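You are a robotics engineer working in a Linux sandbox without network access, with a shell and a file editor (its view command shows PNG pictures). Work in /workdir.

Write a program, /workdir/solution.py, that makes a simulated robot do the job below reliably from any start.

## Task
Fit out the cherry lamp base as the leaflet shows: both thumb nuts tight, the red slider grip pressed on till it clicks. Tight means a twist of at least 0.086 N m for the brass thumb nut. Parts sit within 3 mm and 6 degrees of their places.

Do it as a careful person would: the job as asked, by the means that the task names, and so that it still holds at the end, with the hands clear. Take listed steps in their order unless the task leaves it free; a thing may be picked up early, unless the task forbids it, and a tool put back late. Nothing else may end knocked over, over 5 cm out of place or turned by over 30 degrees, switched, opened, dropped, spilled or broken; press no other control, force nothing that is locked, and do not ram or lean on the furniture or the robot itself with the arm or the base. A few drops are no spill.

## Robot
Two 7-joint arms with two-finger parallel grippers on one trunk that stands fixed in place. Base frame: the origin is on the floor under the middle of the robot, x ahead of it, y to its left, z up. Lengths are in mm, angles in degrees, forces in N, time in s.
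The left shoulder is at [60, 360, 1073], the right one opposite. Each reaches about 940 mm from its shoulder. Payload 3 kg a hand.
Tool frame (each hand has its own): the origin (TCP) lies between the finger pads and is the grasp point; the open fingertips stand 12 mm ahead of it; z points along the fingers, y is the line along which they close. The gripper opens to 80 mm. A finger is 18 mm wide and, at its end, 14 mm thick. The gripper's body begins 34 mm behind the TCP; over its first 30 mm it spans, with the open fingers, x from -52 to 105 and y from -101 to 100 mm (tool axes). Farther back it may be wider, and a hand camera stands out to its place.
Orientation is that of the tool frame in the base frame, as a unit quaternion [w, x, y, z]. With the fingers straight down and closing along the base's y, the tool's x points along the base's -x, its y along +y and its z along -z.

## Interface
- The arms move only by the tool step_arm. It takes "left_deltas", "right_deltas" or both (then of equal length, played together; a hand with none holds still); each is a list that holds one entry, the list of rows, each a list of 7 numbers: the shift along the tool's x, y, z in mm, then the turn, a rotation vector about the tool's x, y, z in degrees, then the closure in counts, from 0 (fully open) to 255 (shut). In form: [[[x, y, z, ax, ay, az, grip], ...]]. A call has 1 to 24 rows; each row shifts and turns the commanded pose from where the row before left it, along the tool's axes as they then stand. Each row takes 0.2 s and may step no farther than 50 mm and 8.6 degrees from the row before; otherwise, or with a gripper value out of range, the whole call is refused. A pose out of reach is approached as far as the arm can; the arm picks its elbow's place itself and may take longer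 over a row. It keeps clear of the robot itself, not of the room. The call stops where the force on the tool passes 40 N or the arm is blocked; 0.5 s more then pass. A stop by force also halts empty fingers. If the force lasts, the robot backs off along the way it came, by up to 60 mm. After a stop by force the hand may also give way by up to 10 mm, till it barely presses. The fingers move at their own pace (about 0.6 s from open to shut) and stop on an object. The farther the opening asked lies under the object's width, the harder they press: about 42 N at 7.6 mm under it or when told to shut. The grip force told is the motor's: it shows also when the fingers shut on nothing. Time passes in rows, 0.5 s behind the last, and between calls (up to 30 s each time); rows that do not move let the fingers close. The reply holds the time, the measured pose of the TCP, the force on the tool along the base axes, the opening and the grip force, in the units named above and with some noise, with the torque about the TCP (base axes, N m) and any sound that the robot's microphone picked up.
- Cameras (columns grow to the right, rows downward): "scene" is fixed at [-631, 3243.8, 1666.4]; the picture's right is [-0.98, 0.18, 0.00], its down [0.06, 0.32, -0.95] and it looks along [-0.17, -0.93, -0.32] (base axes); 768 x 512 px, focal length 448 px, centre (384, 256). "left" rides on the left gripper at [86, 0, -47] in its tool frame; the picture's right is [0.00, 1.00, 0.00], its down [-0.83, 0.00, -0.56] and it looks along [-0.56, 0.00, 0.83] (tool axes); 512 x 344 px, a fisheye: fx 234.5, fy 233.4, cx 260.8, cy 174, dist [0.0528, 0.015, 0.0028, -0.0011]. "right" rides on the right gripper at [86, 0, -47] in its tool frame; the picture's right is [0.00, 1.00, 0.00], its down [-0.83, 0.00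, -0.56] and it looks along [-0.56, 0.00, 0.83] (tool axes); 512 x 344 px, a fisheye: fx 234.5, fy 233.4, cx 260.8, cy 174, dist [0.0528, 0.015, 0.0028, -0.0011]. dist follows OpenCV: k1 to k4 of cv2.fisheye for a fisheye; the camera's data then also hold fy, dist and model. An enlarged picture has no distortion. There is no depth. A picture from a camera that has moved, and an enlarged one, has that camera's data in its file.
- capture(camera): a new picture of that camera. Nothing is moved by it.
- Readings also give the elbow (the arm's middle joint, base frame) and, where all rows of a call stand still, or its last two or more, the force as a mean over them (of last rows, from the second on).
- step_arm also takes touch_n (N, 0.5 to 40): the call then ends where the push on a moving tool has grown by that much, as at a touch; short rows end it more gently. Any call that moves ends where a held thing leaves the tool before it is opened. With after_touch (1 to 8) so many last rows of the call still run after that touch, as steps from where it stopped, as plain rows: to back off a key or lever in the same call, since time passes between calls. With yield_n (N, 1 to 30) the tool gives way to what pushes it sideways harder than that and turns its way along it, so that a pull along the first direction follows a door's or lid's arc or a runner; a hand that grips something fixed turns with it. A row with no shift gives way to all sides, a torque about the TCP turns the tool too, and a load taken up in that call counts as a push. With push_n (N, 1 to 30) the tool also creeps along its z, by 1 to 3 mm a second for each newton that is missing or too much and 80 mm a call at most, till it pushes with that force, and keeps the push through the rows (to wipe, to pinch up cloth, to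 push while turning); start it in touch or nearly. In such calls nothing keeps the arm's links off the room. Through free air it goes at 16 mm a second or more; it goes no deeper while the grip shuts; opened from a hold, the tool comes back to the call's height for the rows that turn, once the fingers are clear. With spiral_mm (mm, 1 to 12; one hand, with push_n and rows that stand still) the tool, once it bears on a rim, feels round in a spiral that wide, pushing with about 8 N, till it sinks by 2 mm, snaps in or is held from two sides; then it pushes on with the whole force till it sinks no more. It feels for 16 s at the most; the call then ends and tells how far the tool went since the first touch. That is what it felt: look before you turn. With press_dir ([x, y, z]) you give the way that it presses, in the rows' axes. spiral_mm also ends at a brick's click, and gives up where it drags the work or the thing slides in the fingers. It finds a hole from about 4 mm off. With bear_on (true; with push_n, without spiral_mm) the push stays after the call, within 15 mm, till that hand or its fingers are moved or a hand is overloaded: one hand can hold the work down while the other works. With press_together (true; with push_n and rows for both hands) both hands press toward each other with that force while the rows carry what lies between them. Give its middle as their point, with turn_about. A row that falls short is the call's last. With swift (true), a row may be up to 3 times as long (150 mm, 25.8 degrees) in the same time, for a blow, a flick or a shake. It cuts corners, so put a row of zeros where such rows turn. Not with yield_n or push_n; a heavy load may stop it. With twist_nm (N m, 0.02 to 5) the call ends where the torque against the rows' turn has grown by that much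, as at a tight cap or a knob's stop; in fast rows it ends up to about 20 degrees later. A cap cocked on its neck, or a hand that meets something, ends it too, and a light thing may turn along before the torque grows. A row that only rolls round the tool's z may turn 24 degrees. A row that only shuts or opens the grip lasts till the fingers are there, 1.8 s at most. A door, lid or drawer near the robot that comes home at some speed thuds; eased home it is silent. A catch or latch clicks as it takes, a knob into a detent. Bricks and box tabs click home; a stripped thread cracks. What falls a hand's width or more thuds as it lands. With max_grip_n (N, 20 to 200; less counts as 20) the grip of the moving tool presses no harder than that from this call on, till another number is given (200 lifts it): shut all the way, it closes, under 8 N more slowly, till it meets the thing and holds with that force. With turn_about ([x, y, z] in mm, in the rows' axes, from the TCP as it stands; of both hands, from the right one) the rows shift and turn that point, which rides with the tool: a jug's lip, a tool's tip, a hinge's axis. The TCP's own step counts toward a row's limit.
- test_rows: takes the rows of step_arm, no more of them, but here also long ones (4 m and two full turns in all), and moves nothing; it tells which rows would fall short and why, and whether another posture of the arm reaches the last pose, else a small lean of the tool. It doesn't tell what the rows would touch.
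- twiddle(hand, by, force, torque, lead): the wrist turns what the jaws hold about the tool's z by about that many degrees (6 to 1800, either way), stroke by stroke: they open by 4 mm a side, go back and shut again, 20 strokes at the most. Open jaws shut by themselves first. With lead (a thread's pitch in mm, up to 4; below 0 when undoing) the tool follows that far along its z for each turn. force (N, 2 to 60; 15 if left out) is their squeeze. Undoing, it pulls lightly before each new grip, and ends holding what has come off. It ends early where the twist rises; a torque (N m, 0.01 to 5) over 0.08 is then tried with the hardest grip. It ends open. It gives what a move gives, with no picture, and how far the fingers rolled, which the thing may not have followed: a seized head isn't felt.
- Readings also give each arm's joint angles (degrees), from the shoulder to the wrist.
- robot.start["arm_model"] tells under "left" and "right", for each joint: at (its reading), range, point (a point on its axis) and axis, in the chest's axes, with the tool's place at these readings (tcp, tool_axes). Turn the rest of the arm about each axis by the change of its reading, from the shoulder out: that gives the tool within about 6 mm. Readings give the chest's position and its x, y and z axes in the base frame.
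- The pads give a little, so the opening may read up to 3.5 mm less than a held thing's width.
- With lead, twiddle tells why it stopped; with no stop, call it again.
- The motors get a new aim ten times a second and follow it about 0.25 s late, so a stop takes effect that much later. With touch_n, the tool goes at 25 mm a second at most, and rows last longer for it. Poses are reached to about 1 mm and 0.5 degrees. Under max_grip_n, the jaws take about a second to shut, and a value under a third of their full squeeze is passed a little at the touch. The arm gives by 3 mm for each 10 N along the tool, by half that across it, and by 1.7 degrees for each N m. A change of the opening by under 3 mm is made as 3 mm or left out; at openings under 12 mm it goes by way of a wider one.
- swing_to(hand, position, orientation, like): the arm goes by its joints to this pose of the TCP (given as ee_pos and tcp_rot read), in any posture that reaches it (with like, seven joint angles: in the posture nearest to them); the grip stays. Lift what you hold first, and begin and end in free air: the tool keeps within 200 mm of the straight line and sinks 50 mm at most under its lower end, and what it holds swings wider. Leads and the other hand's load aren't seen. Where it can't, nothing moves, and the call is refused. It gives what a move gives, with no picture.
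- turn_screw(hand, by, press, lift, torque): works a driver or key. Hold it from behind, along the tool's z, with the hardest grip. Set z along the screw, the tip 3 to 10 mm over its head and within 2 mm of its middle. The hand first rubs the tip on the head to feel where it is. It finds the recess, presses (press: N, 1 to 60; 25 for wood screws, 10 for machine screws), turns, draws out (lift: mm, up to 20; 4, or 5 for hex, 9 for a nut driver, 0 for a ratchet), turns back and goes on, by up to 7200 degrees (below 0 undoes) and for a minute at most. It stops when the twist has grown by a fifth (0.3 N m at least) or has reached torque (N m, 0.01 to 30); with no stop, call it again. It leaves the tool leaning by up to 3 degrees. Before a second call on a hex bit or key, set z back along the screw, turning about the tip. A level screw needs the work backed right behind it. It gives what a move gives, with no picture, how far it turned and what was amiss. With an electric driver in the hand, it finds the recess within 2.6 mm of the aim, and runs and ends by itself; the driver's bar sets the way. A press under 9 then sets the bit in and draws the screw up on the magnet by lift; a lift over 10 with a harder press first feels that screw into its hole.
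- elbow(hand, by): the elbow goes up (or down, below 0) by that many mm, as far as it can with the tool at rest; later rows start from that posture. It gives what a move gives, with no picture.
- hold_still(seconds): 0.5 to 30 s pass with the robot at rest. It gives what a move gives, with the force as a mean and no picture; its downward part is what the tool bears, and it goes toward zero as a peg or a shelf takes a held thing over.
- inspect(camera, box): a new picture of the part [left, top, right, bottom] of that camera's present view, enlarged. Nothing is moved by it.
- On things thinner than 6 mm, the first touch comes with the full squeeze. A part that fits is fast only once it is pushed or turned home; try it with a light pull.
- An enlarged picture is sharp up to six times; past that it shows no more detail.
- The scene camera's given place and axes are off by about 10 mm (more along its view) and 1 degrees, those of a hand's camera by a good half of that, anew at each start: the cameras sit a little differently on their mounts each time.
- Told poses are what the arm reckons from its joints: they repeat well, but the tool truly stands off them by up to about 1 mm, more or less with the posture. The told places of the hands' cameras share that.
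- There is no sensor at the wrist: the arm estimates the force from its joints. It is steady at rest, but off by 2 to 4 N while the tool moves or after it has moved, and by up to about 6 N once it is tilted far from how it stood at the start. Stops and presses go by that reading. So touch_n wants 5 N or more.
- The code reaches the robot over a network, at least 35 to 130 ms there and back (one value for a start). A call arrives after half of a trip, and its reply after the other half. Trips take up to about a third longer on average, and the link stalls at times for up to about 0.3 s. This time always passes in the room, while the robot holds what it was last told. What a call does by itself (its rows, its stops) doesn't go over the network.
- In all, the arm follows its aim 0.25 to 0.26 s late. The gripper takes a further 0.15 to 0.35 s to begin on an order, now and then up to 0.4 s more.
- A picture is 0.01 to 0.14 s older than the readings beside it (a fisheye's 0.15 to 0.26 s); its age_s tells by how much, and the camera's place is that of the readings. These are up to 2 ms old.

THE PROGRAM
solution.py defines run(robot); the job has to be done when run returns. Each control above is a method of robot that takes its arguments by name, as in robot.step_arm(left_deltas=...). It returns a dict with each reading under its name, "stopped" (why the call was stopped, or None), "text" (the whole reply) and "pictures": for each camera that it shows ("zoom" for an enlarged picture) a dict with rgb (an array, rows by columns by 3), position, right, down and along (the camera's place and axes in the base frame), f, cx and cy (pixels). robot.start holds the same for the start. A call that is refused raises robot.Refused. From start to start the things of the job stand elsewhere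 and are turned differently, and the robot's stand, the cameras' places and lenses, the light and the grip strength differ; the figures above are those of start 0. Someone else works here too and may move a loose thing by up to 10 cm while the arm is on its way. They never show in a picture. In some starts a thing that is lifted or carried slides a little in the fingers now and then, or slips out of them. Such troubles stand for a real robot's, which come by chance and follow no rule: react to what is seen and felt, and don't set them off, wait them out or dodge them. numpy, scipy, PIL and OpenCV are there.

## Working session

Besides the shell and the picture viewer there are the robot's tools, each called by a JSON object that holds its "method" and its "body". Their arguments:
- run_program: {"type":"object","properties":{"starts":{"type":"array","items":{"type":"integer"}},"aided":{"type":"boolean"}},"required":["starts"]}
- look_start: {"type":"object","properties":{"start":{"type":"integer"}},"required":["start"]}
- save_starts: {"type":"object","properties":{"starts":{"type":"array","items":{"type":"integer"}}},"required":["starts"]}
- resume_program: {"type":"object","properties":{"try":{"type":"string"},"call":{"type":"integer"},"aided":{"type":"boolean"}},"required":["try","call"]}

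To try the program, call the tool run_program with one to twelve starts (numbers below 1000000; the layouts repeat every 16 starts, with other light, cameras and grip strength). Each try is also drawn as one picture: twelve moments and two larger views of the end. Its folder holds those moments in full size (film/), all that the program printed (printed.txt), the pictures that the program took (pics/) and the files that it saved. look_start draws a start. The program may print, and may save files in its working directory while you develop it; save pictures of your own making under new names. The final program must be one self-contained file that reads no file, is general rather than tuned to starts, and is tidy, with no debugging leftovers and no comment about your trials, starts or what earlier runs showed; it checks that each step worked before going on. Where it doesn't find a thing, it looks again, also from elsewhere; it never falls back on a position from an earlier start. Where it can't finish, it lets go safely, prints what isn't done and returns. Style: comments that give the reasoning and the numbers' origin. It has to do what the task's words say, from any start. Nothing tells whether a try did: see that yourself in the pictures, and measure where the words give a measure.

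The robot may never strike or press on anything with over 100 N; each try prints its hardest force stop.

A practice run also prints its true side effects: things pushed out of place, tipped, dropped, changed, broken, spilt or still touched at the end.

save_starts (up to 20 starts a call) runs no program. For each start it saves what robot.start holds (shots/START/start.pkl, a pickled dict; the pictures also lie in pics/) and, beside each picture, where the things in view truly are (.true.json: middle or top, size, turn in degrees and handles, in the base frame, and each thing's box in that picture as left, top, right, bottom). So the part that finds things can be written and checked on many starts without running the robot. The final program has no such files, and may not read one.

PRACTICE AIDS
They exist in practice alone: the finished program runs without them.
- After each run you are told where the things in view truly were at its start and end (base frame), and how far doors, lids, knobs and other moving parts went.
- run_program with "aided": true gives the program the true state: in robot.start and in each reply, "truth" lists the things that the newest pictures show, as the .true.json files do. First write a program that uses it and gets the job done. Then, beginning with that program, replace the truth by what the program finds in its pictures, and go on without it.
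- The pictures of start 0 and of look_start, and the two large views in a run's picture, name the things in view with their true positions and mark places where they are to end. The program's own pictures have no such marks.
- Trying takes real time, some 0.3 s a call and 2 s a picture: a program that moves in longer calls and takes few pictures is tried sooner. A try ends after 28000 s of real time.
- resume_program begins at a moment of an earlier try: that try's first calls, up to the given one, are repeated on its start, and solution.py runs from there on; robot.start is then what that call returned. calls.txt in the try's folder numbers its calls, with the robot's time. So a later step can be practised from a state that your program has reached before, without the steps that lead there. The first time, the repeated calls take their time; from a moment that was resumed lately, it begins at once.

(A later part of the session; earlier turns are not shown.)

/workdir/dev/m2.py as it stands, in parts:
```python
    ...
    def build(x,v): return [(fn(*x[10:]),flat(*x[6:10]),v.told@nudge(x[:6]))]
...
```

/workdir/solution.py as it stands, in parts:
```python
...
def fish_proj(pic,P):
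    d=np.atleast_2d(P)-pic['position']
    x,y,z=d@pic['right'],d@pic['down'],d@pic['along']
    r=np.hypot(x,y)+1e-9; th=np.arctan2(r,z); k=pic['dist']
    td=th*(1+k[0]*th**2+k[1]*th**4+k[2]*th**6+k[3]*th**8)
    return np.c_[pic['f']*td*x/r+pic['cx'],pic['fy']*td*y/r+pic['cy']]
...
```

View /workdir/dev/v.png

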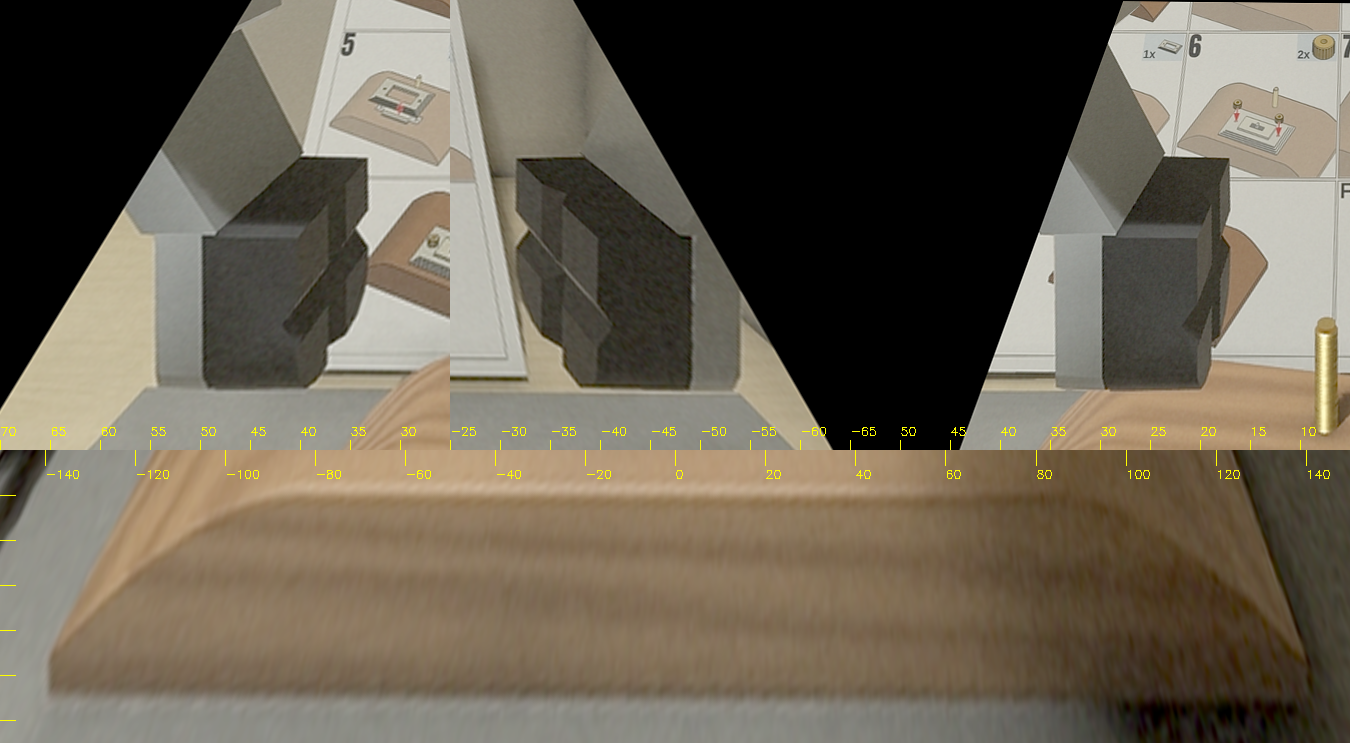

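```bash
cd /workdir/dev
cat > p1_shapes.py <<'EOF'
"""Fit out the cherry lamp base in the leaflet's order.

Liner into the pocket, dimmer module on the studs, insert over the module, switch plate,
two thumb nuts, slider grip, dome on the post.

Everything is found by laying wire models of the parts over the hand cameras' pictures:
sharp edges survive the arms' deep shadows and the colour casts, which brightness does not.
Lengths are in mm, angles in degrees, poses are 4 x 4 matrices in the base frame.
"""
import cv2
import numpy as np
from scipy.spatial.transform import Rotation

inv = np.linalg.inv
norm = np.linalg.norm


class Trouble(Exception):
    """A step did not work; the text says what was seen or felt."""


# ------------------------------------------------------------------------------ poses

def turn(vector):
    return cv2.Rodrigues(np.radians(np.asarray(vector, float)))[0]


def turn_vector(matrix):
    return Rotation.from_matrix(matrix).as_rotvec(degrees=True)


def frame(place=(0, 0, 0), axes=np.eye(3)):
    pose = np.eye(4)
    pose[:3, :3], pose[:3, 3] = axes, place
    return pose


def flat(x, y, z, yaw=0.0):
    return frame((x, y, z), turn((0, 0, yaw)))


def nudge(six):
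    """The pose given by a shift and a rotation vector."""
    return frame(six[:3], turn(six[3:]))


def apply(pose, points):
    return np.asarray(points, float) @ pose[:3, :3].T + pose[:3, 3]


def raised(pose, by):
    return frame((0, 0, by)) @ pose


def yaw_of(pose):
    return np.degrees(np.arctan2(pose[1, 0] - pose[0, 1], pose[0, 0] + pose[1, 1]))


def tilt_of(pose):
    return np.degrees(np.arccos(np.clip(pose[2, 2], -1, 1)))


def wrap(angle, period=360.0):
    return (angle + period / 2) % period - period / 2


def hand_down(place, yaw=0.0, lean=0.0):
    """Fingers down, the camera looking toward `yaw`, the fingers swung that way by `lean`."""
    return frame(place, turn((0, 0, yaw)) @ turn((0, -lean, 0)) @ np.diag([-1.0, 1, -1]))


# ------------------------------------------------------------------------------ wire models

class Shape:
    """Short pieces of edge, five points each, and the solids that can hide them."""

    ALONG = np.linspace(0.15, 0.85, 5)

    def __init__(self):
        self.pieces, self.boxes, self.cylinders = [], [], []

    def line(self, start, end, step=6.0):
        start, end = np.array(start, float), np.array(end, float)
        count = max(1, round(norm(end - start) / step))
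        share = (np.arange(count)[:, None] + self.ALONG) / count
        self.pieces += list(start + share[..., None] * (end - start))

    def outline(self, hx, hy, z, step=6.0):
        corners = [(-hx, -hy, z), (hx, -hy, z), (hx, hy, z), (-hx, hy, z)]
        for i in range(4):
            self.line(corners[i - 1], corners[i], step)

    def uprights(self, hx, hy, low, high, step=6.0):
        for x in (-hx, hx):
            for y in (-hy, hy):
                self.line((x, y, low), (x, y, high), step)

    def ring(self, radius, z, count, x=0.0, y=0.0):
        angle = (np.arange(count)[:, None] + self.ALONG) / count * 2 * np.pi
        self.pieces += list(np.stack(
            [x + radius * np.cos(angle), y + radius * np.sin(angle), z + 0 * angle], -1))

    def solid(self, low, high):
        self.boxes.append(np.sort([low, high], axis=0).astype(float))

    def block(self, hx, hy, low, high, step=6.0):
        self.outline(hx, hy, low, step)
        self.outline(hx, hy, high, step)
        self.uprights(hx, hy, low, high, step)
        self.solid((-hx, -hy, low), (hx, hy, high))

    def walls(self, hx, hy, inner_x, inner_y, low, high):
        for side in (-1, 1):
            self.solid((side * inner_x, -hy, low), (side * hx, hy, high))
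            self.solid((-hx, side * inner_y, low), (hx, side * hy, high))

    def cylinder(self, radius, low, high, side_pieces, x=0.0, y=0.0):
        self.cylinders.append((x, y, radius, low, high, side_pieces))

    def edges(self, eye):
        """All pieces, with the cylinders' flanks as they appear from `eye`."""
        pieces = list(self.pieces)
        for x, y, radius, low, high, count in self.cylinders:
            toward = np.arctan2(eye[1] - y, eye[0] - x)
            aside = np.arccos(min(radius / np.hypot(eye[0] - x, eye[1] - y), 1))
            z = low + (high - low) * (np.arange(count)[:, None] + self.ALONG) / max(count, 1)
            for angle in (toward - aside, toward + aside):
                pieces += list(np.stack([x + radius * np.cos(angle) + 0 * z,
                                         y + radius * np.sin(angle) + 0 * z, z], -1))
        return np.array(pieces)

    def hides(self, points, eye, grow=-0.35):
        """Which points a solid screens from `eye`; shrunk a little, it spares its own edges."""
        ray = eye - points
        ray = np.where(abs(ray) < 1e-6, 1e-6, ray)
        hidden = np.zeros(points.shape[:-1], bool)
        for low, high in self.boxes:
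            a, b = (low - grow - points) / ray, (high + grow - points) / ray
            hidden |= np.minimum(a, b).max(-1).clip(0) < np.maximum(a, b).min(-1).clip(None, 1)
        for x, y, radius, low, high, _ in self.cylinders:
            off = points[..., :2] - (x, y)
            square, mixed = (ray[..., :2] ** 2).sum(-1), (off * ray[..., :2]).sum(-1)
            root = np.sqrt((mixed ** 2 - square * ((off ** 2).sum(-1) - (radius + grow) ** 2)).clip(0))
            a, b = (low - grow - points[..., 2]) / ray[..., 2], (high + grow - points[..., 2]) / ray[..., 2]
            enter = np.maximum((-mixed - root) / square, np.minimum(a, b)).clip(0)
            hidden |= enter < np.minimum((root - mixed) / square, np.maximum(a, b)).clip(None, 1)
        return hidden

    def tops(self, step=5.0):
        """Points on the upper faces of the solids, for keeping the hand clear of them."""
        points = []
        for low, high in self.boxes:
            xs, ys = (np.linspace(low[i], high[i], int((high[i] - low[i]) / step) + 2) for i in (0, 1))
            points += [(x, y, high[2]) for x in xs for y in ys]
        for x, y, radius, _, high, _ in self.cylinders:
            points += [(x + r * np.cos(a), y + r * np.sin(a), high)
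                       for r in (radius / 2, radius) for a in np.arange(0, 2 * np.pi, min(step / r, 1))]
        return np.array(points)


# The sizes below are those of the kit, measured by triangulation to about 0.2 mm.
# A part's origin is the middle of its underside.
BENCH_Z = 740.3
MAT_HALF = (190.0, 292.5)
BENCH_FRONT, BENCH_END = -210.0, -337.5     # from the mat's middle; a wall abuts that end
BASE_HEIGHT = 45.3
STUD_X, STUD_TOP = 46.1, 12.0
POST_Y, POST_TOP = 76.1, 44.4
PLATE_STEPS = ((63.9, 39.6, 1.9), (60.6, 36.5, 3.8), (57.2, 33.3, 5.7), (53.9, 30.1, 7.5))
PLATE_REST = 11.8                           # the plate waits on a block of this height


def bench_shape():
    """The grey mat and the bench's corner; x points away from the bench's front."""
    shape = Shape()
    shape.outline(*MAT_HALF, 0, 25)
    shape.line((BENCH_FRONT, BENCH_END, 0), (BENCH_FRONT, 400, 0), 25)
    shape.line((BENCH_FRONT, BENCH_END, 0), (250, BENCH_END, 0), 25)
    return shape


def base_shape():
    """Origin in the middle of the pocket's mouth, x along the studs, y toward the post."""
    shape = Shape()
    pocket_x, pocket_y, front, back = 34.25, 22.2, -53.8, 106.1
    profile = ((85, 0), (100, -6), (120, -19), (139.7, -37))
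    shape.outline(pocket_x, pocket_y, -29.5)
    shape.uprights(pocket_x, pocket_y, -29.5, 0)
    for side in (-1, 1):
        shape.line((-pocket_x, side * pocket_y, 0), (pocket_x, side * pocket_y, 0))
        shape.line((side * 56.4, -12, 0), (side * 56.4, 12, 0))
        for other in (-1, 1):
            shape.line((side * pocket_x, other * 12, 0), (side * pocket_x, other * pocket_y, 0))
            shape.line((side * pocket_x, other * 12, 0), (side * 56.4, other * 12, 0))
        shape.cylinder(2.05, -1.5, STUD_TOP, 3, side * STUD_X)
        shape.ring(1.75, STUD_TOP, 6, side * STUD_X)
        shape.line((side * 139.7, front, -37), (side * 139.7, back, -37), 16)
        shape.solid((side * pocket_x, front, -BASE_HEIGHT), (side * 92, back, -1.5))
        for x, z in profile[1:]:
            shape.solid((side * 85, front, -BASE_HEIGHT), (side * x, back, z))
    for y, pocket_side in ((front, -pocket_y), (back, pocket_y)):
        shape.line((-82, y, 0), (82, y, 0), 10)
        shape.line((-139, y, -BASE_HEIGHT), (139, y, -BASE_HEIGHT), 20)
        shape.solid((-85, y, -BASE_HEIGHT), (85, pocket_side, 0))
    shape.cylinder(4.9, 0, POST_TOP, 6, 0, POST_Y)
    shape.ring(4.4, POST_TOP, 10, 0, POST_Y)
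    shape.ring(4.9, 0, 10, 0, POST_Y)
    return shape


def liner_shape():
    shape = Shape()
    for hx, hy, z in ((33.5, 21.3, 0), (33.5, 21.3, 26.5), (30.5, 18.6, 26.5), (30.5, 18.6, 2.0)):
        shape.outline(hx, hy, z)
    shape.uprights(33.4, 21.2, 0, 26.5)
    shape.walls(33.5, 21.3, 30.5, 18.6, 0, 26.5)
    shape.solid((-33.5, -21.3, 0), (33.5, 21.3, 2))
    return shape


def module_shape():
    shape = Shape()
    shape.block(28.1, 16.1, 0, 19.5)            # housing
    shape.block(28.0, 12.06, 21.8, 30.8)        # head
    shape.block(1.9, 4.0, 30.8, 39.4, 4)        # slider stem
    shape.outline(14.1, 1.3, 30.8)              # its track
    shape.outline(55.0, 10.8, 21.8)             # yoke
    shape.solid((-55, -10.8, 20.3), (55, 10.8, 21.8))
    for side in (-1, 1):
        shape.ring(2.87, 21.8, 8, side * STUD_X)
    return shape


def insert_shape():
    shape = Shape()
    shape.block(33.4, 17.2, 0, 9.9)
    shape.outline(14.0, 4.8, 9.9, 4)
    return shape


def plate_shape():
    shape = Shape()
    for hx, hy, z in PLATE_STEPS:
        shape.outline(hx, hy, z, 8)
        shape.walls(hx, hy, 34.2, 18.05, 0, z)
    shape.outline(34.2, 18.05, 7.5, 4)
    shape.outline(34.2, 18.05, 0)
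    for side in (-1, 1):
        shape.ring(2.84, 7.5, 10, side * STUD_X)
    return shape


def nut_shape():
    shape = Shape()
    shape.cylinder(7.9, 0, 10.7, 3)
    for radius, z, count in ((7.8, 0, 14), (7.25, 10.7, 14), (2.33, 10.7, 10)):
        shape.ring(radius, z, count)
    return shape


def grip_shape():
    shape = Shape()
    shape.block(5.95, 13.35, 0, 12.7, 4)
    return shape


def dome_shape():
    shape = Shape()
    shape.cylinder(23.6, 0, 22.5, 4)
    for radius, z in ((19, 29), (13, 33.5), (8.1, 37)):
        shape.cylinder(radius, 22.5, z, 0)
    for radius, z, count in ((23.6, 0, 24), (23.95, 22.5, 24), (8.1, 34.7, 10), (8.1, 37, 14), (5.76, 37, 14)):
        shape.ring(radius, z, count)
    return shape


def finger_shape(opening):
    """Both fingers in the tool frame, with the edges that face the hand's camera."""
    shape = Shape()
    for side in (-1, 1):
        def at(x, outward, z):
            return x, side * (opening / 2 + outward), z
        shape.line(at(9, 9.4, -6), at(9, 9.4, 8), 3)            # black pad against grey finger
        shape.line(at(9, 14.2, -6), at(9, 14.2, 8), 3)          # finger's back
        shape.line(at(9, 2, 8.75), at(9, 13, 8.75), 3)          # tip
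        shape.line(at(-9, 1, -5.95), at(-9, 8, -5.95), 2.5)     # pad's far upper edge
        shape.line(at(-9, 0.33, -5.5), at(-9, 0.33, -0.5), 2.5)
        shape.solid(at(-9, 0, -6), at(9, 14.2, 9.5))
        shape.solid(at(-10, 7, -16), at(10, 21, -6))
        shape.solid(at(-11, 12, -36), at(11, 27, -16))
    return shape


class Body:
    """A wire model at a pose."""

    def __init__(self, shape, pose=None):
        self.shape, self.pose = shape, pose

    def hides(self, points, eye, grow=-0.35):
        back = inv(self.pose)
        return self.shape.hides(apply(back, points), apply(back, eye), grow)

    def edges(self, eye):
        return self.shape.edges(apply(inv(self.pose), eye))

EOF
cat > p2_vision.py <<'EOF'

# ------------------------------------------------------------------------------ pictures

BINS = 12       # edge directions that the coarse searches tell apart


class View:
    """A picture of a hand's camera. Its pose follows the arm's latest calibration."""

    def __init__(self, picture, arm, opening):
        self.data, self.arm, self.rgb = picture, arm, picture["rgb"]
        u, _, vt = np.linalg.svd(np.column_stack([picture[k] for k in ("right", "down", "along")]))
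        self.told = frame(picture["position"], u @ vt)
        self.opening = opening
        # In the logarithm an edge is as strong in shadow as in light; 12 damps the darkest grain.
        self.log = cv2.GaussianBlur(np.log(self.rgb.astype(np.float32) + 12), (0, 0), 0.8)

    @property
    def pose(self):
        return self.told @ self.arm.camera_error

    @property
    def tool(self):
        return self.told @ inv(self.arm.camera_mount)

    def fingers(self):
        return Body(finger_shape(self.opening), self.tool)

    def pixels(self, seen):
        """Column and row of points given in the camera's frame."""
        x, y, z = seen[..., 0], seen[..., 1], seen[..., 2]
        data = self.data
        if "dist" in data:
            radius = np.hypot(x, y) + 1e-9
            angle = np.arctan2(radius, z)
            scale = angle * np.polyval([*data["dist"][::-1], 1], angle ** 2) / radius
        else:
            scale = 1 / np.maximum(z, 1e-3)
        return np.stack([data["f"] * scale * x + data["cx"],
                         data.get("fy", data["f"]) * scale * y + data["cy"]], -1) - 0.5

    def project(self, points):
        return self.pixels(apply(inv(self.pose), points))

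    def inside(self, pixels, border=3):
        size = np.array(self.rgb.shape[1::-1])
        return ((pixels > border) & (pixels < size - 1 - border)).all(-1)

    def sees(self, points, bodies):
        eye = self.pose[:3, 3]
        seen = self.inside(self.project(points)) & ~self.fingers().hides(points, eye, 0.7)
        for body in bodies:
            seen &= ~body.hides(points, eye)
        return seen

    def sample(self, image, pixels):
        table = pixels.reshape(-1, pixels.shape[-2], 2).astype(np.float32)
        values = cv2.remap(image, table, None, cv2.INTER_LINEAR, borderMode=cv2.BORDER_REPLICATE)
        return values.reshape(*pixels.shape[:-1], -1)

    def crossings(self, pieces, reach):
        """For each piece (in pixels): its normal, and the offset and weight of the edges across it."""
        along = pieces[:, -1] - pieces[:, 0]
        along /= norm(along, axis=1, keepdims=True) + 1e-9
        normal = np.c_[-along[:, 1], along[:, 0]]
        steps = np.arange(-max(reach, 10) - 2, max(reach, 10) + 3)
        profile = self.sample(self.log, pieces[:, :, None] + steps[:, None] * normal[:, None, None]).mean(1)
        slope = norm(profile[:, 2:] - profile[:, :-2], axis=-1) / 2
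        before, here, after = slope[:, :-2], slope[:, 1:-1], slope[:, 2:]
        offset = steps[2:-2] + 0.5 * (before - after) / np.minimum(before - 2 * here + after, -1e-9)
        # An edge counts once it stands out of the grain around it, and no more for being harsh.
        grain = np.maximum(3.5 * np.percentile(slope, 35, axis=1, keepdims=True), 0.01)
        peak = (here >= before) & (here > after) & (abs(steps[2:-2]) <= reach)
        return normal, np.where(peak, offset, 0), peak * here ** 2 / (here ** 2 + grain ** 2)


def edge_field(log, floor=0.02):
    """Sharp edges as vectors of doubled angle, about 1 long; soft shadows give next to nothing."""
    fine = log - cv2.GaussianBlur(log, (0, 0), 3)
    gx, gy = (cv2.Sobel(fine, cv2.CV_32F, *order, scale=1 / 8) for order in ((1, 0), (0, 1)))
    xx, yy, xy = (cv2.GaussianBlur(cv2.transform(p, np.ones((1, 3))), (0, 0), 0.7)
                  for p in (gx * gx, gy * gy, gx * gy))
    total = xx + yy
    level = total + floor ** 2 + 0.7 * cv2.GaussianBlur(total, (0, 0), 2.5)
    return np.dstack([xx - yy, 2 * xy]) / level[..., None] * 1.4


def direction_maps(field):
    angles = np.arange(BINS) * 2 * np.pi / BINS
    return [field[..., 0] * np.float32(np.cos(a)) + field[..., 1] * np.float32(np.sin(a)) for a in angles]


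def direction_bin(along):
    return np.round((np.arctan2(along[..., 1], along[..., 0]) / np.pi + 0.5) * BINS).astype(int) % BINS


class Fit:
    """Moves one unknown pose, or a few, till the wire models lie on the pictures' edges.

    `free` pairs each body to be fitted with the spread of its pose (x, y, z and three turns,
    in its own axes). `others` only hide edges. With `camera`, the spread of the camera's
    error, that is fitted too, and the fingers in `finger_views` serve as a known target.
    """

    def __init__(self, views, free, others=(), camera=None, finger_views=()):
        self.views, self.finger_views = list(views), list(finger_views)
        self.bodies = [body for body, _ in free]
        self.screens = self.bodies + list(others)
        self.arm = None if camera is None else (self.views + self.finger_views)[0].arm
        self.origins = [body.pose for body in self.bodies] + ([self.arm.camera_error] if self.arm else [])
        self.spread = np.array([spread for _, spread in free] + ([camera] if self.arm else []), float)
        self.state = np.zeros(self.spread.shape)      # in spreads, from the origins
        self.support = np.zeros(len(self.bodies) + 1)

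    def put(self, state):
        self.state = state
        poses = [origin @ nudge(six) for origin, six in zip(self.origins, state * self.spread)]
        for body, pose in zip(self.bodies, poses):
            body.pose = pose
        if self.arm:
            self.arm.camera_error = poses[-1]

    def visible(self):
        """Yields view, body's number (-1 for the fingers), body and its pieces that show."""
        for view in self.views:
            for number, body in enumerate(self.bodies):
                pieces = body.edges(view.pose[:3, 3])
                pieces = pieces[view.sees(apply(body.pose, pieces[:, ::2]), self.screens).all(1)]
                if len(pieces):
                    yield view, number, body, pieces
        for view in self.finger_views:
            body = view.fingers()
            pieces = np.array(body.shape.pieces)
            pieces = pieces[view.inside(view.project(apply(body.pose, pieces))).all(1)]
            if len(pieces):
                yield view, -1, body, pieces

    def linear(self, view, number, body, points):
        """The points in the camera's frame, and how they move with each unknown."""
        to_camera = inv(view.pose) @ body.pose
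        seen = apply(to_camera, points)
        rates = np.zeros((*self.spread.shape, *seen.shape))

        def twists(p):
            return np.array([np.broadcast_to(e, p.shape) for e in np.eye(3)]
                            + [np.radians(np.cross(e, p)) for e in np.eye(3)])
        if number >= 0:
            rates[number] = twists(points) @ to_camera[:3, :3].T
        if self.arm:
            rates[-1] = -twists(seen)
        return seen, (rates * self.spread[..., None, None]).reshape(-1, *seen.shape)

    def step(self, reach):
        """One round: look `reach` pixels across each piece, then narrow in on the edges found."""
        rates, offsets, weights, owners = [], [], [], []
        for view, number, body, pieces in self.visible():
            normal, offset, weight = view.crossings(view.project(apply(body.pose, pieces)), reach)
            seen, moves = self.linear(view, number, body, pieces[:, 2])
            rates.append(((view.pixels(seen + 0.01 * moves) - view.pixels(seen)) * normal).sum(-1).T * 100)
            offsets.append(offset)
            weights.append(weight)
            owners += [number] * len(pieces)
        if not rates:
            self.support[:] = 0
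            return
        rate, offset, weight = (np.concatenate(a) for a in (rates, offsets, weights))
        rows, change = np.arange(len(rate)), np.zeros(rate.shape[1])
        for width in np.geomspace(max(reach / 2.5, 1.3), max(reach / 6, 1.0), 6):
            likely = weight * np.exp(-0.5 * ((offset - (rate @ change)[:, None]) / width) ** 2)
            best = likely.argmax(1)
            # Neighbouring pieces share their errors, so each counts as good to two widths only.
            trust = likely[rows, best] / (2 * width) ** 2
            change = np.linalg.solve(rate.T @ (trust[:, None] * rate) + np.eye(len(change)),
                                     rate.T @ (trust * offset[rows, best]) - self.state.ravel())
        self.put(self.state + change.reshape(self.state.shape))
        for number in range(-1, len(self.bodies)):
            mine = likely[rows, best][np.equal(owners, number)]
            self.support[number] = mine.sum() / (len(mine) + 2)

    def refine(self, reach=8):
        """Returns the share of the first body's edges (else the fingers') that the pictures bear out."""
        while reach > 4:
            self.step(int(reach))
            reach *= 0.6
        self.step(4)
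        self.step(3)
        return self.support[0]

    def search(self, draws=3000, keep=5):
        """Like refine, for a first guess that may be off by more than the gaps between edges."""
        random = np.random.default_rng(0)
        start = self.state
        trials = random.normal(size=(draws, self.state.size)) * random.uniform(0.2, 1.2, (draws, 1))
        looks, widest = [], 0
        for view, number, body, pieces in self.visible():
            seen, moves = self.linear(view, number, body, pieces[:, 2])
            ends = view.project(apply(body.pose, pieces[:, ::4]))
            wander = norm(np.median(norm(view.pixels(seen + moves) - view.pixels(seen), axis=-1), axis=1))
            shrink = max(1.0, wander / 10)      # the search runs where a spread is 10 pixels at most
            small = cv2.resize(view.log, None, fx=1 / shrink, fy=1 / shrink, interpolation=cv2.INTER_AREA)
            maps = np.array([cv2.GaussianBlur(cv2.dilate(m, np.ones((3, 3))), (0, 0), 1)
                             for m in direction_maps(edge_field(small))])
            looks.append((view, seen, moves, direction_bin(ends[:, 1] - ends[:, 0]), maps, shrink))
            widest = max(widest, shrink)

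        def score(trials):
            total = -0.1 * (trials ** 2).sum(1)
            for view, seen, moves, bins, maps, shrink in looks:
                cells = ((view.pixels(seen + np.tensordot(trials, moves, 1)) + 0.5) / shrink).astype(int)
                total += maps[bins, cells[..., 1].clip(0, maps.shape[1] - 1),
                              cells[..., 0].clip(0, maps.shape[2] - 1)].sum(1)
            return total
        leaders = trials[np.argsort(-score(trials))[:keep * 4]]
        for size in (0.3, 0.2, 0.1, 0.05):
            near = leaders[:, None] + size * random.normal(size=(len(leaders), 60, leaders.shape[1]))
            near[:, 0] = leaders
            scores = score(near.reshape(-1, leaders.shape[1])).reshape(len(leaders), -1)
            leaders = near[np.arange(len(leaders)), scores.argmax(1)]
        results = []
        for trial in [0 * leaders[0], *leaders[np.argsort(-scores.max(1))[:keep]]]:
            self.put(start + trial.reshape(start.shape))
            support = self.refine(max(6, 2.5 * widest))
            results.append((support - 0.003 * (self.state ** 2).sum(), self.state))
        self.put(max(results, key=lambda result: result[0])[1])
        return self.refine(4)


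class Plan:
    """A level grid on which pictures are laid at any height, as if seen from straight above."""

    COARSE = 8      # the projection is worked out for every eighth cell and interpolated

    def __init__(self, pose, x_range, y_range, cell):
        self.cell = cell
        self.pose = pose @ frame((x_range[0], y_range[0], 0))
        self.size = tuple(int((b - a) / cell / self.COARSE + 1) * self.COARSE for a, b in (x_range, y_range))
        self.cache = {}

    def place(self, column, row, z):
        return apply(self.pose, np.stack(np.broadcast_arrays(column * self.cell, row * self.cell, z), -1))

    def lay(self, view, z, screens=()):
        """The picture's logarithm on the grid at height z, and where it is valid."""
        column, row = np.meshgrid(*(np.arange(0, n, self.COARSE) + (self.COARSE - 1) / 2 for n in self.size))
        points = self.place(column, row, z)
        pixels = view.project(points)
        valid = view.inside(pixels, 8) & ~view.fingers().hides(points, view.pose[:3, 3], 4)
        for body in screens:
            valid &= ~body.hides(points, view.pose[:3, 3])
        table = cv2.resize(pixels.clip(-999, 1999).astype(np.float32), self.size)
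        return (cv2.remap(view.log, table, None, cv2.INTER_LINEAR, borderMode=cv2.BORDER_REPLICATE),
                cv2.resize(valid.astype(np.float32), self.size) > 0.9)

    def maps(self, views, z, screens):
        """Edges at height z, averaged over the views: those of other heights don't line up."""
        if z not in self.cache:
            total, count = np.zeros((*self.size[::-1], 2), np.float32), np.full(self.size[::-1], 0.3, np.float32)
            for view in views:
                image, valid = self.lay(view, z, screens)
                if valid.any():
                    x, y, w, h = cv2.boundingRect(valid.astype(np.uint8))
                    part = np.s_[y:y + h, x:x + w]
                    total[part] += edge_field(image[part]) * valid[part][..., None]
                    count += valid
            self.cache[z] = cv2.GaussianBlur(total / count[..., None], (0, 0), 0.8)
        return direction_maps(self.cache[z])

    def matches(self, views, shape, z, yaws, count, screens=()):
        """The likeliest poses of a shape that stands level with its origin at height z."""
        pieces = np.array(shape.pieces)
        pieces = pieces[(np.ptp(pieces[..., 2], axis=1) < 0.1)
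                        & ~shape.hides(pieces[:, 2], np.array([0, 0, 1e4]), 0.0 - 0.35)]
        levels = np.round((pieces[:, 2, 2] + z) / 2).astype(int) * 2
        pad = int(norm(pieces[:, 2, :2], axis=1).max() / self.cell) + 2
        maps = {level: [cv2.copyMakeBorder(m, *[pad] * 4, cv2.BORDER_CONSTANT)
                        for m in self.maps(views, level, screens)] for level in set(levels)}
        width, height = self.size
        best, best_yaw = np.full((height, width), -1, np.float32), np.zeros((height, width), np.float32)
        for yaw in yaws:
            turned = pieces @ turn((0, 0, yaw)).T
            cells = np.round(turned[:, 2, :2] / self.cell).astype(int) + pad
            score = np.zeros_like(best)
            for (x, y), way, level in zip(cells, direction_bin(turned[:, -1] - turned[:, 0]), levels):
                score += maps[level][way][y:y + height, x:x + width]
            best_yaw[score > best] = yaw
            best = np.maximum(best, score)
        found = []
        for _ in range(count):
            row, column = np.unravel_index(best.argmax(), best.shape)
            pose = self.pose @ flat(column * self.cell, row * self.cell, z, best_yaw[row, column])
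            found.append((float(best[row, column]) / len(pieces), pose))
            cv2.circle(best, (int(column), int(row)), max(4, pad // 3), -1, -1)
        return found

EOF
cat > p3_arm.py <<'EOF'

# ------------------------------------------------------------------------------ arms

class Chain:
    """An arm's joints as robot.start tells them, worked for many postures at once."""

    def __init__(self, model, chest):
        self.zero, self.range = np.array(model["at"]), np.array(model["range"], float)
        self.points = apply(chest, model["point"])
        self.axes = np.array(model["axis"]) @ chest[:3, :3].T
        self.axes /= norm(self.axes, axis=1, keepdims=True)
        self.tool = chest @ frame(model["tcp"], Rotation.from_matrix(np.transpose(model["tool_axes"])).as_matrix())
        self.shoulder = self.points[0]

    def forward(self, joints):
        """Tool poses, and a point on each joint's axis and that axis."""
        pose = np.tile(np.eye(4), (len(joints), 1, 1))
        points, axes = [], []
        for i, (point, axis) in enumerate(zip(self.points, self.axes)):
            points.append(pose[:, :3, :3] @ point + pose[:, :3, 3])
            axes.append(pose[:, :3, :3] @ axis)
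            angle = np.radians(joints[:, i] - self.zero[i])[:, None, None]
            cross = np.cross(np.eye(3), axis)
            link = np.tile(np.eye(4), (len(joints), 1, 1))
            link[:, :3, :3] += np.sin(angle) * cross + (1 - np.cos(angle)) * cross @ cross
            link[:, :3, 3] = point - link[:, :3, :3] @ point
            pose = pose @ link
        return pose @ self.tool, np.stack(points, 1), np.stack(axes, 1)

    def solve(self, goals):
        """Postures for the tool poses with the elbow straight up, and which of them are sound."""
        goals = np.asarray(goals)
        out = goals[:, :3, 3] - self.shoulder
        joints = np.tile([0.0, 30, 0, 95, 0, 55, 0], (len(goals), 1))
        joints[:, 0] = np.degrees(np.arctan2(out[:, 1], out[:, 0])) * np.sign(self.axes[0, 2])
        pose, _, axes = self.forward(joints)
        sine = (np.cross(pose[:, :3, 1], goals[:, :3, 1]) * axes[:, 6]).sum(1)
        joints[:, 6] = np.degrees(np.arctan2(sine, (pose[:, :3, 1] * goals[:, :3, 1]).sum(1)))
        for _ in range(25):
            pose, points, axes = self.forward(joints)
            spin = Rotation.from_matrix(goals[:, :3, :3] @ pose[:, :3, :3].transpose(0, 2, 1)).as_rotvec()
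            error = np.c_[(goals - pose)[:, :3, 3] / 300, spin]
            rate = np.concatenate([np.cross(axes, pose[:, None, :3, 3] - points) / 300, axes], 2)
            rate[:, 2] = 0      # the third joint, which swings the elbow aside, stays put
            change = np.linalg.solve(rate @ rate.transpose(0, 2, 1) + 1e-4 * np.eye(7), rate @ error[..., None])
            change = np.degrees(change[..., 0])
            joints += change / np.maximum(1, abs(change).max(1, keepdims=True) / 20)
            joints[:, 3] = joints[:, 3].clip(32, None)      # the arm is at full stretch at 27
        middle = self.range[6].mean()
        joints[:, 6] = wrap(joints[:, 6] - middle) + middle
        within = ((joints > self.range[:, 0] + 6) & (joints < self.range[:, 1] - 6)).all(1)
        return joints, within & (norm(error, axis=1) < 0.002)

    def balls(self, joints):
        """Centres and radii of balls that hold the elbow, the wrist and the hand."""
        pose, points, axes = self.forward(joints)
        centres = [points[:, i] + side * axes[:, i] for i in (3, 5) for side in (-72, 72)]
        centres += [(points[:, 3] + points[:, 5]) / 2]
        centres += [pose[:, :3, :3] @ p + pose[:, :3, 3] for p in np.array(
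            [(0, 0, -230), (0, 0, -140), (0, -70, -67), (0, 70, -67), (80, 0, -55)], float)]
        return np.stack(centres, 1), np.array([58, 58, 58, 58, 80, 52, 48, 35, 35, 28])


def hand_boxes(opening):
    """The hand as boxes in the tool frame, fingers first; sizes from the robot's data sheet."""
    boxes = []
    for side in (-1, 1):
        boxes.append(((-9, side * opening / 2, -7), (9, side * (opening / 2 + 14.2), 12)))
        boxes.append(((-11, side * (opening / 2 + 7), -34), (11, side * (opening / 2 + 27), -7)))
    boxes += [((-23, -101, -100), (23, 101, -34)),      # body
              ((-52, -20, -100), (0, 20, -42)),         # box on its side
              ((66, -17, -68), (105, 17, -30)),         # camera
              ((0, -8, -100), (70, 8, -55)),            # its bracket
              ((-46, -46, -200), (46, 46, -100))]       # wrist
    return np.sort(np.array(boxes, float), axis=1)


class Arm:
    """One arm: its moves, its fingers and its camera."""

    def __init__(self, link, name):
        self.link, self.name = link, name
        start = link.last
        chest = frame(start["chest position"], np.transpose(start["chest axes"]))
        self.chain = Chain(start["arm_model"][name], chest)
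        self.aim = self.pose        # the commanded pose, from which rows count
        self.closure = 0
        self.camera_error = np.eye(4)
        self.camera_mount, self.mount_count = np.eye(4), 0
        self.first_view = self.view(start["pictures"][name])

    def reading(self, what):
        return self.link.last[f"{self.name}_{what}"]

    @property
    def pose(self):
        w, x, y, z = self.reading("tcp_rot")
        return frame(self.reading("ee_pos"), Rotation.from_quat([x, y, z, w]).as_matrix())

    @property
    def joints(self):
        return np.array(self.reading("joint angles"), float)

    @property
    def opening(self):
        return float(self.reading("grip_width"))

    def view(self, picture):
        """Wraps a picture. The told mount is averaged, as the told turn has only three digits."""
        view = View(picture, self, self.opening)
        off = inv(self.pose @ self.camera_mount) @ view.told
        self.mount_count += 1
        self.camera_mount = self.camera_mount @ nudge(np.r_[off[:3, 3], turn_vector(off[:3, :3])] / self.mount_count)
        return view

    def capture(self):
        return self.view(self.link.call("capture", camera=self.name)["pictures"][self.name])

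    def zoom(self, box):
        return self.view(self.link.call("inspect", camera=self.name, box=[int(v) for v in box])["pictures"]["zoom"])

    def zoom_on(self, points, least=84, most=260):
        """An enlarged picture that holds the points; under 84 pixels there is no more detail."""
        pixels = self.first_view.pixels(apply(inv(self.pose @ self.camera_mount @ self.camera_error), points))
        size = np.clip(np.ptp(pixels, axis=0).max() + 16, least, most)
        middle = np.clip((pixels.min(0) + pixels.max(0)) / 2, size / 2,
                         np.array(self.first_view.rgb.shape[1::-1]) - size / 2)
        return self.zoom([*(middle - size / 2), *(middle + size / 2)])

    def rows(self, rows, **options):
        """Plays rows of six numbers; returns why they were stopped, or None."""
        rows = [[*map(float, row), self.closure] for row in rows]
        reply = self.link.call("step_arm", **{f"{self.name}_deltas": [rows]}, **options)
        for row in rows:
            self.aim = self.aim @ nudge(row[:6])
        if reply["stopped"] or "push_n" in options:
            self.aim = self.pose
        return reply["stopped"]

    def line(self, goal, stride=25.0, **options):
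        """Moves straight to a pose in rows of `stride` mm; returns why it stopped short, or None."""
        way = inv(self.aim) @ goal
        spin = turn_vector(way[:3, :3])
        count = int(max(norm(way[:3, 3]) / stride, norm(spin) / 6)) + 1
        rows = [[*(turn(spin * i / count).T @ way[:3, 3] / count), *(spin / count)] for i in range(count)]
        for first in range(0, count, 24):
            stopped = self.rows(rows[first:first + 24], **options)
            if stopped:
                return stopped
        return None

    def rest(self, rows=1):
        """Stands still: a picture is up to 0.26 s older than the pose that is told with it."""
        self.rows([np.zeros(6)] * rows)

    def open_to(self, width, **options):
        self.closure = int(np.clip(round(255 * (1 - width / 80)), 0, 255))
        self.rows([np.zeros(6)], **options)

    def swing(self, goal, joints):
        x, y, z, w = Rotation.from_matrix(goal[:3, :3]).as_quat()
        reply = self.link.call("swing_to", hand=self.name, position=goal[:3, 3].tolist(),
                               orientation=[float(v) for v in (w, x, y, z)], like=joints.tolist())
        self.aim = self.pose if reply["stopped"] else goal
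        return reply["stopped"]


class Link:
    """The robot, with its newest readings at hand."""

    def __init__(self, robot):
        self.robot, self.last = robot, robot.start

    def call(self, tool, **arguments):
        reply = getattr(self.robot, tool)(**arguments)
        if "clock" in reply:
            self.last = reply
        return reply

EOF
cat > t_bench.py <<'EOF'
import pickle,time,json
exec(open('p1_shapes.py').read()+open('p2_vision.py').read()+open('p3_arm.py').read())
np.set_printoptions(suppress=True,linewidth=170,precision=2)
class R: pass
for s in range(16):
    r=R(); r.start=pickle.load(open(f'../shots/{s}/start.pkl','rb')); link=Link(r)
    arms=[Arm(link,n) for n in('left','right')]
    t=time.time(); o=[]
    for a in arms:
        f=Fit([],[],camera=[4,4,4,.6,.6,.6],finger_views=[a.first_view]); sup=f.search()
        o.append((round(float(sup),2),(f.state*f.spread)[0].round(1)))
    t1=time.time()
    views=[a.first_view for a in arms]
    plan=Plan(flat(0,0,BENCH_Z),(250,1250),(-850,850),4.)
    m=plan.matches(views,bench_shape(),0,np.arange(-70,71,1.),3)
    b=Body(bench_shape(),m[0][1]); sup=Fit(views,[(b,[6,6,.1,.01,.01,1])]).refine(8)
    print(s,o,[round(a,2) for a,_ in m],b.pose[:2,3],round(yaw_of(b.pose),1),round(sup,2),round(t1-t,1),round(time.time()-t1,1))
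EOF
python3 t_bench.py
```

```text
0 [(0.75, array([-1.4, -0.3, -6.2, -0.2,  0. ,  0.2])), (0.92, array([ 4.7, -4.2,  0.4,  0.2,  0.3,  0. ]))] [0.56, 0.38, 0.36] [ 707.06 -212.73] -0.3 0.51 0.2 0.6
1 [(0.87, array([-5.7, -3.6, -3.1,  0.1, -0.3,  0.1])), (0.85, array([ 3.5,  1.6,  0.8, -0. ,  0.3,  0.1]))] [0.55, 0.33, 0.29] [ 719.98 -207.95] 0.3 0.62 0.1 0.5
2 [(0.87, array([ 1.4,  1.6,  4.2, -0. ,  0. , -0.1])), (0.83, array([-1.7,  0.7, -4.2, -0.1, -0.2, -0.3]))] [0.5, 0.31, 0.3] [ 723.83 -254.61] 0.4 0.63 0.1 0.5
3 [(0.8, array([-3. , -3.4, -6.7, -0. , -0. ,  0.3])), (0.82, array([-2.3, -0.4, -4.7, -0.1, -0.2, -0.2]))] [0.5, 0.32, 0.31] [ 723.32 -210.44] -0.3 0.57 0.1 0.5
4 [(0.9, array([-0.3, -2.5, -0.7,  0.1,  0.1,  0.2])), (0.9, array([ 5. , -5.4, -2.9,  0.2,  0.2,  0.1]))] [0.61, 0.36, 0.36] [ 721.63 -208.43] 0.2 0.63 0.1 0.5
5 [(0.76, array([-0.3,  5.5,  4. , -0.1,  0.1,  0.3])), (0.91, array([-4.1,  7.4,  9.5, -0.1, -0.1,  0.5]))] [0.56, 0.35, 0.32] [ 769.57 -206.47] -0.5 0.46 0.1 0.5
6 [(0.69, array([ 6.3,  6.4, -7.3, -0.4,  0.3,  0. ])), (0.89, array([ 0.6, -6.9,  4.2,  0.4,  0. ,  0. ]))] [0.55, 0.32, 0.29] [ 720.84 -257.25] -0.2 0.52 0.1 0.5
7 [(0.85, array([  5.1,  -5.3, -11. ,  -0. ,   0. ,  -0.5])), (0.78, array([-0.4, -2. , -5.7, -0.1,  0. ,  0.1]))] [0.6, 0.34, 0.32] [ 718.37 -206.92] 0.1 0.57 0.1 0.5
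8 [(0.87, array([ 1. , -2.7, 21.4,  0.6,  0.1, -0. ])), (0.9, array([-4.1,  1.9, -2.8, -0.1,  0.1,  0.6]))] [0.58, 0.35, 0.3] [ 718.93 -211.95] 0.1 0.54 0.1 0.5
9 [(0.88, array([-2.2, -4.3, -2.5,  0.1,  0.1,  0.5])), (0.82, array([-7.1, -3.6, -1.7,  0.1, -0.4,  0.1]))] [0.59, 0.32, 0.3] [ 722.45 -207.42] -0.1 0.69 0.1 0.5
10 [(0.77, array([-4. ,  3.1, -1.8, -0.2, -0. ,  0.5])), (0.89, array([ 4.6,  3.5, 10.4,  0.1,  0.3,  0.1]))] [0.53, 0.34, 0.32] [ 771.16 -214.13] 0.3 0.54 0.1 0.4
11 [(0.87, array([-4. , -6.9, -8.6,  0.1,  0. ,  0.4])), (0.91, array([ 8.9, -1.3, -3.4,  0. ,  0.3, -0.1]))] [0.53, 0.32, 0.31] [ 719.86 -213.33] 0.2 0.55 0.1 0.5
12 [(0.79, array([ 0.6, -5. ,  1.2,  0.1,  0.2,  0.4])), (0.88, array([-0.9, -4.7,  8.4,  0.4, -0.2, -0.3]))] [0.54, 0.41, 0.38] [ 719.83 -205.26] 0.0 0.68 0.1 0.4
13 [(0.63, array([-0.3,  4.5, 11.3,  0.1,  0. ,  0. ])), (0.87, array([ 3.4, -4.8,  0.8,  0.2,  0.1, -0.2]))] [0.48, 0.29, 0.23] [727.3  294.31] 45.0 0.56 0.1 0.5
14 [(0.85, array([ 3.7,  3.3, -0.8, -0.1,  0. , -0.3])), (0.88, array([ 1. , -3.8,  4.4,  0.2, -0. , -0.2]))] [0.55, 0.29, 0.26] [ 704.6 -206.5] 0.1 0.47 0.1 0.5
15 [(0.88, array([-1.9,  0.8, -1.2, -0.1,  0. ,  0. ])), (0.89, array([-3.2, -0.2, -7.7, -0.1,  0.1,  0.5]))] [0.6, 0.36, 0.33] [ 719.23 -211.61] -0.2 0.69 0.1 0.5
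```

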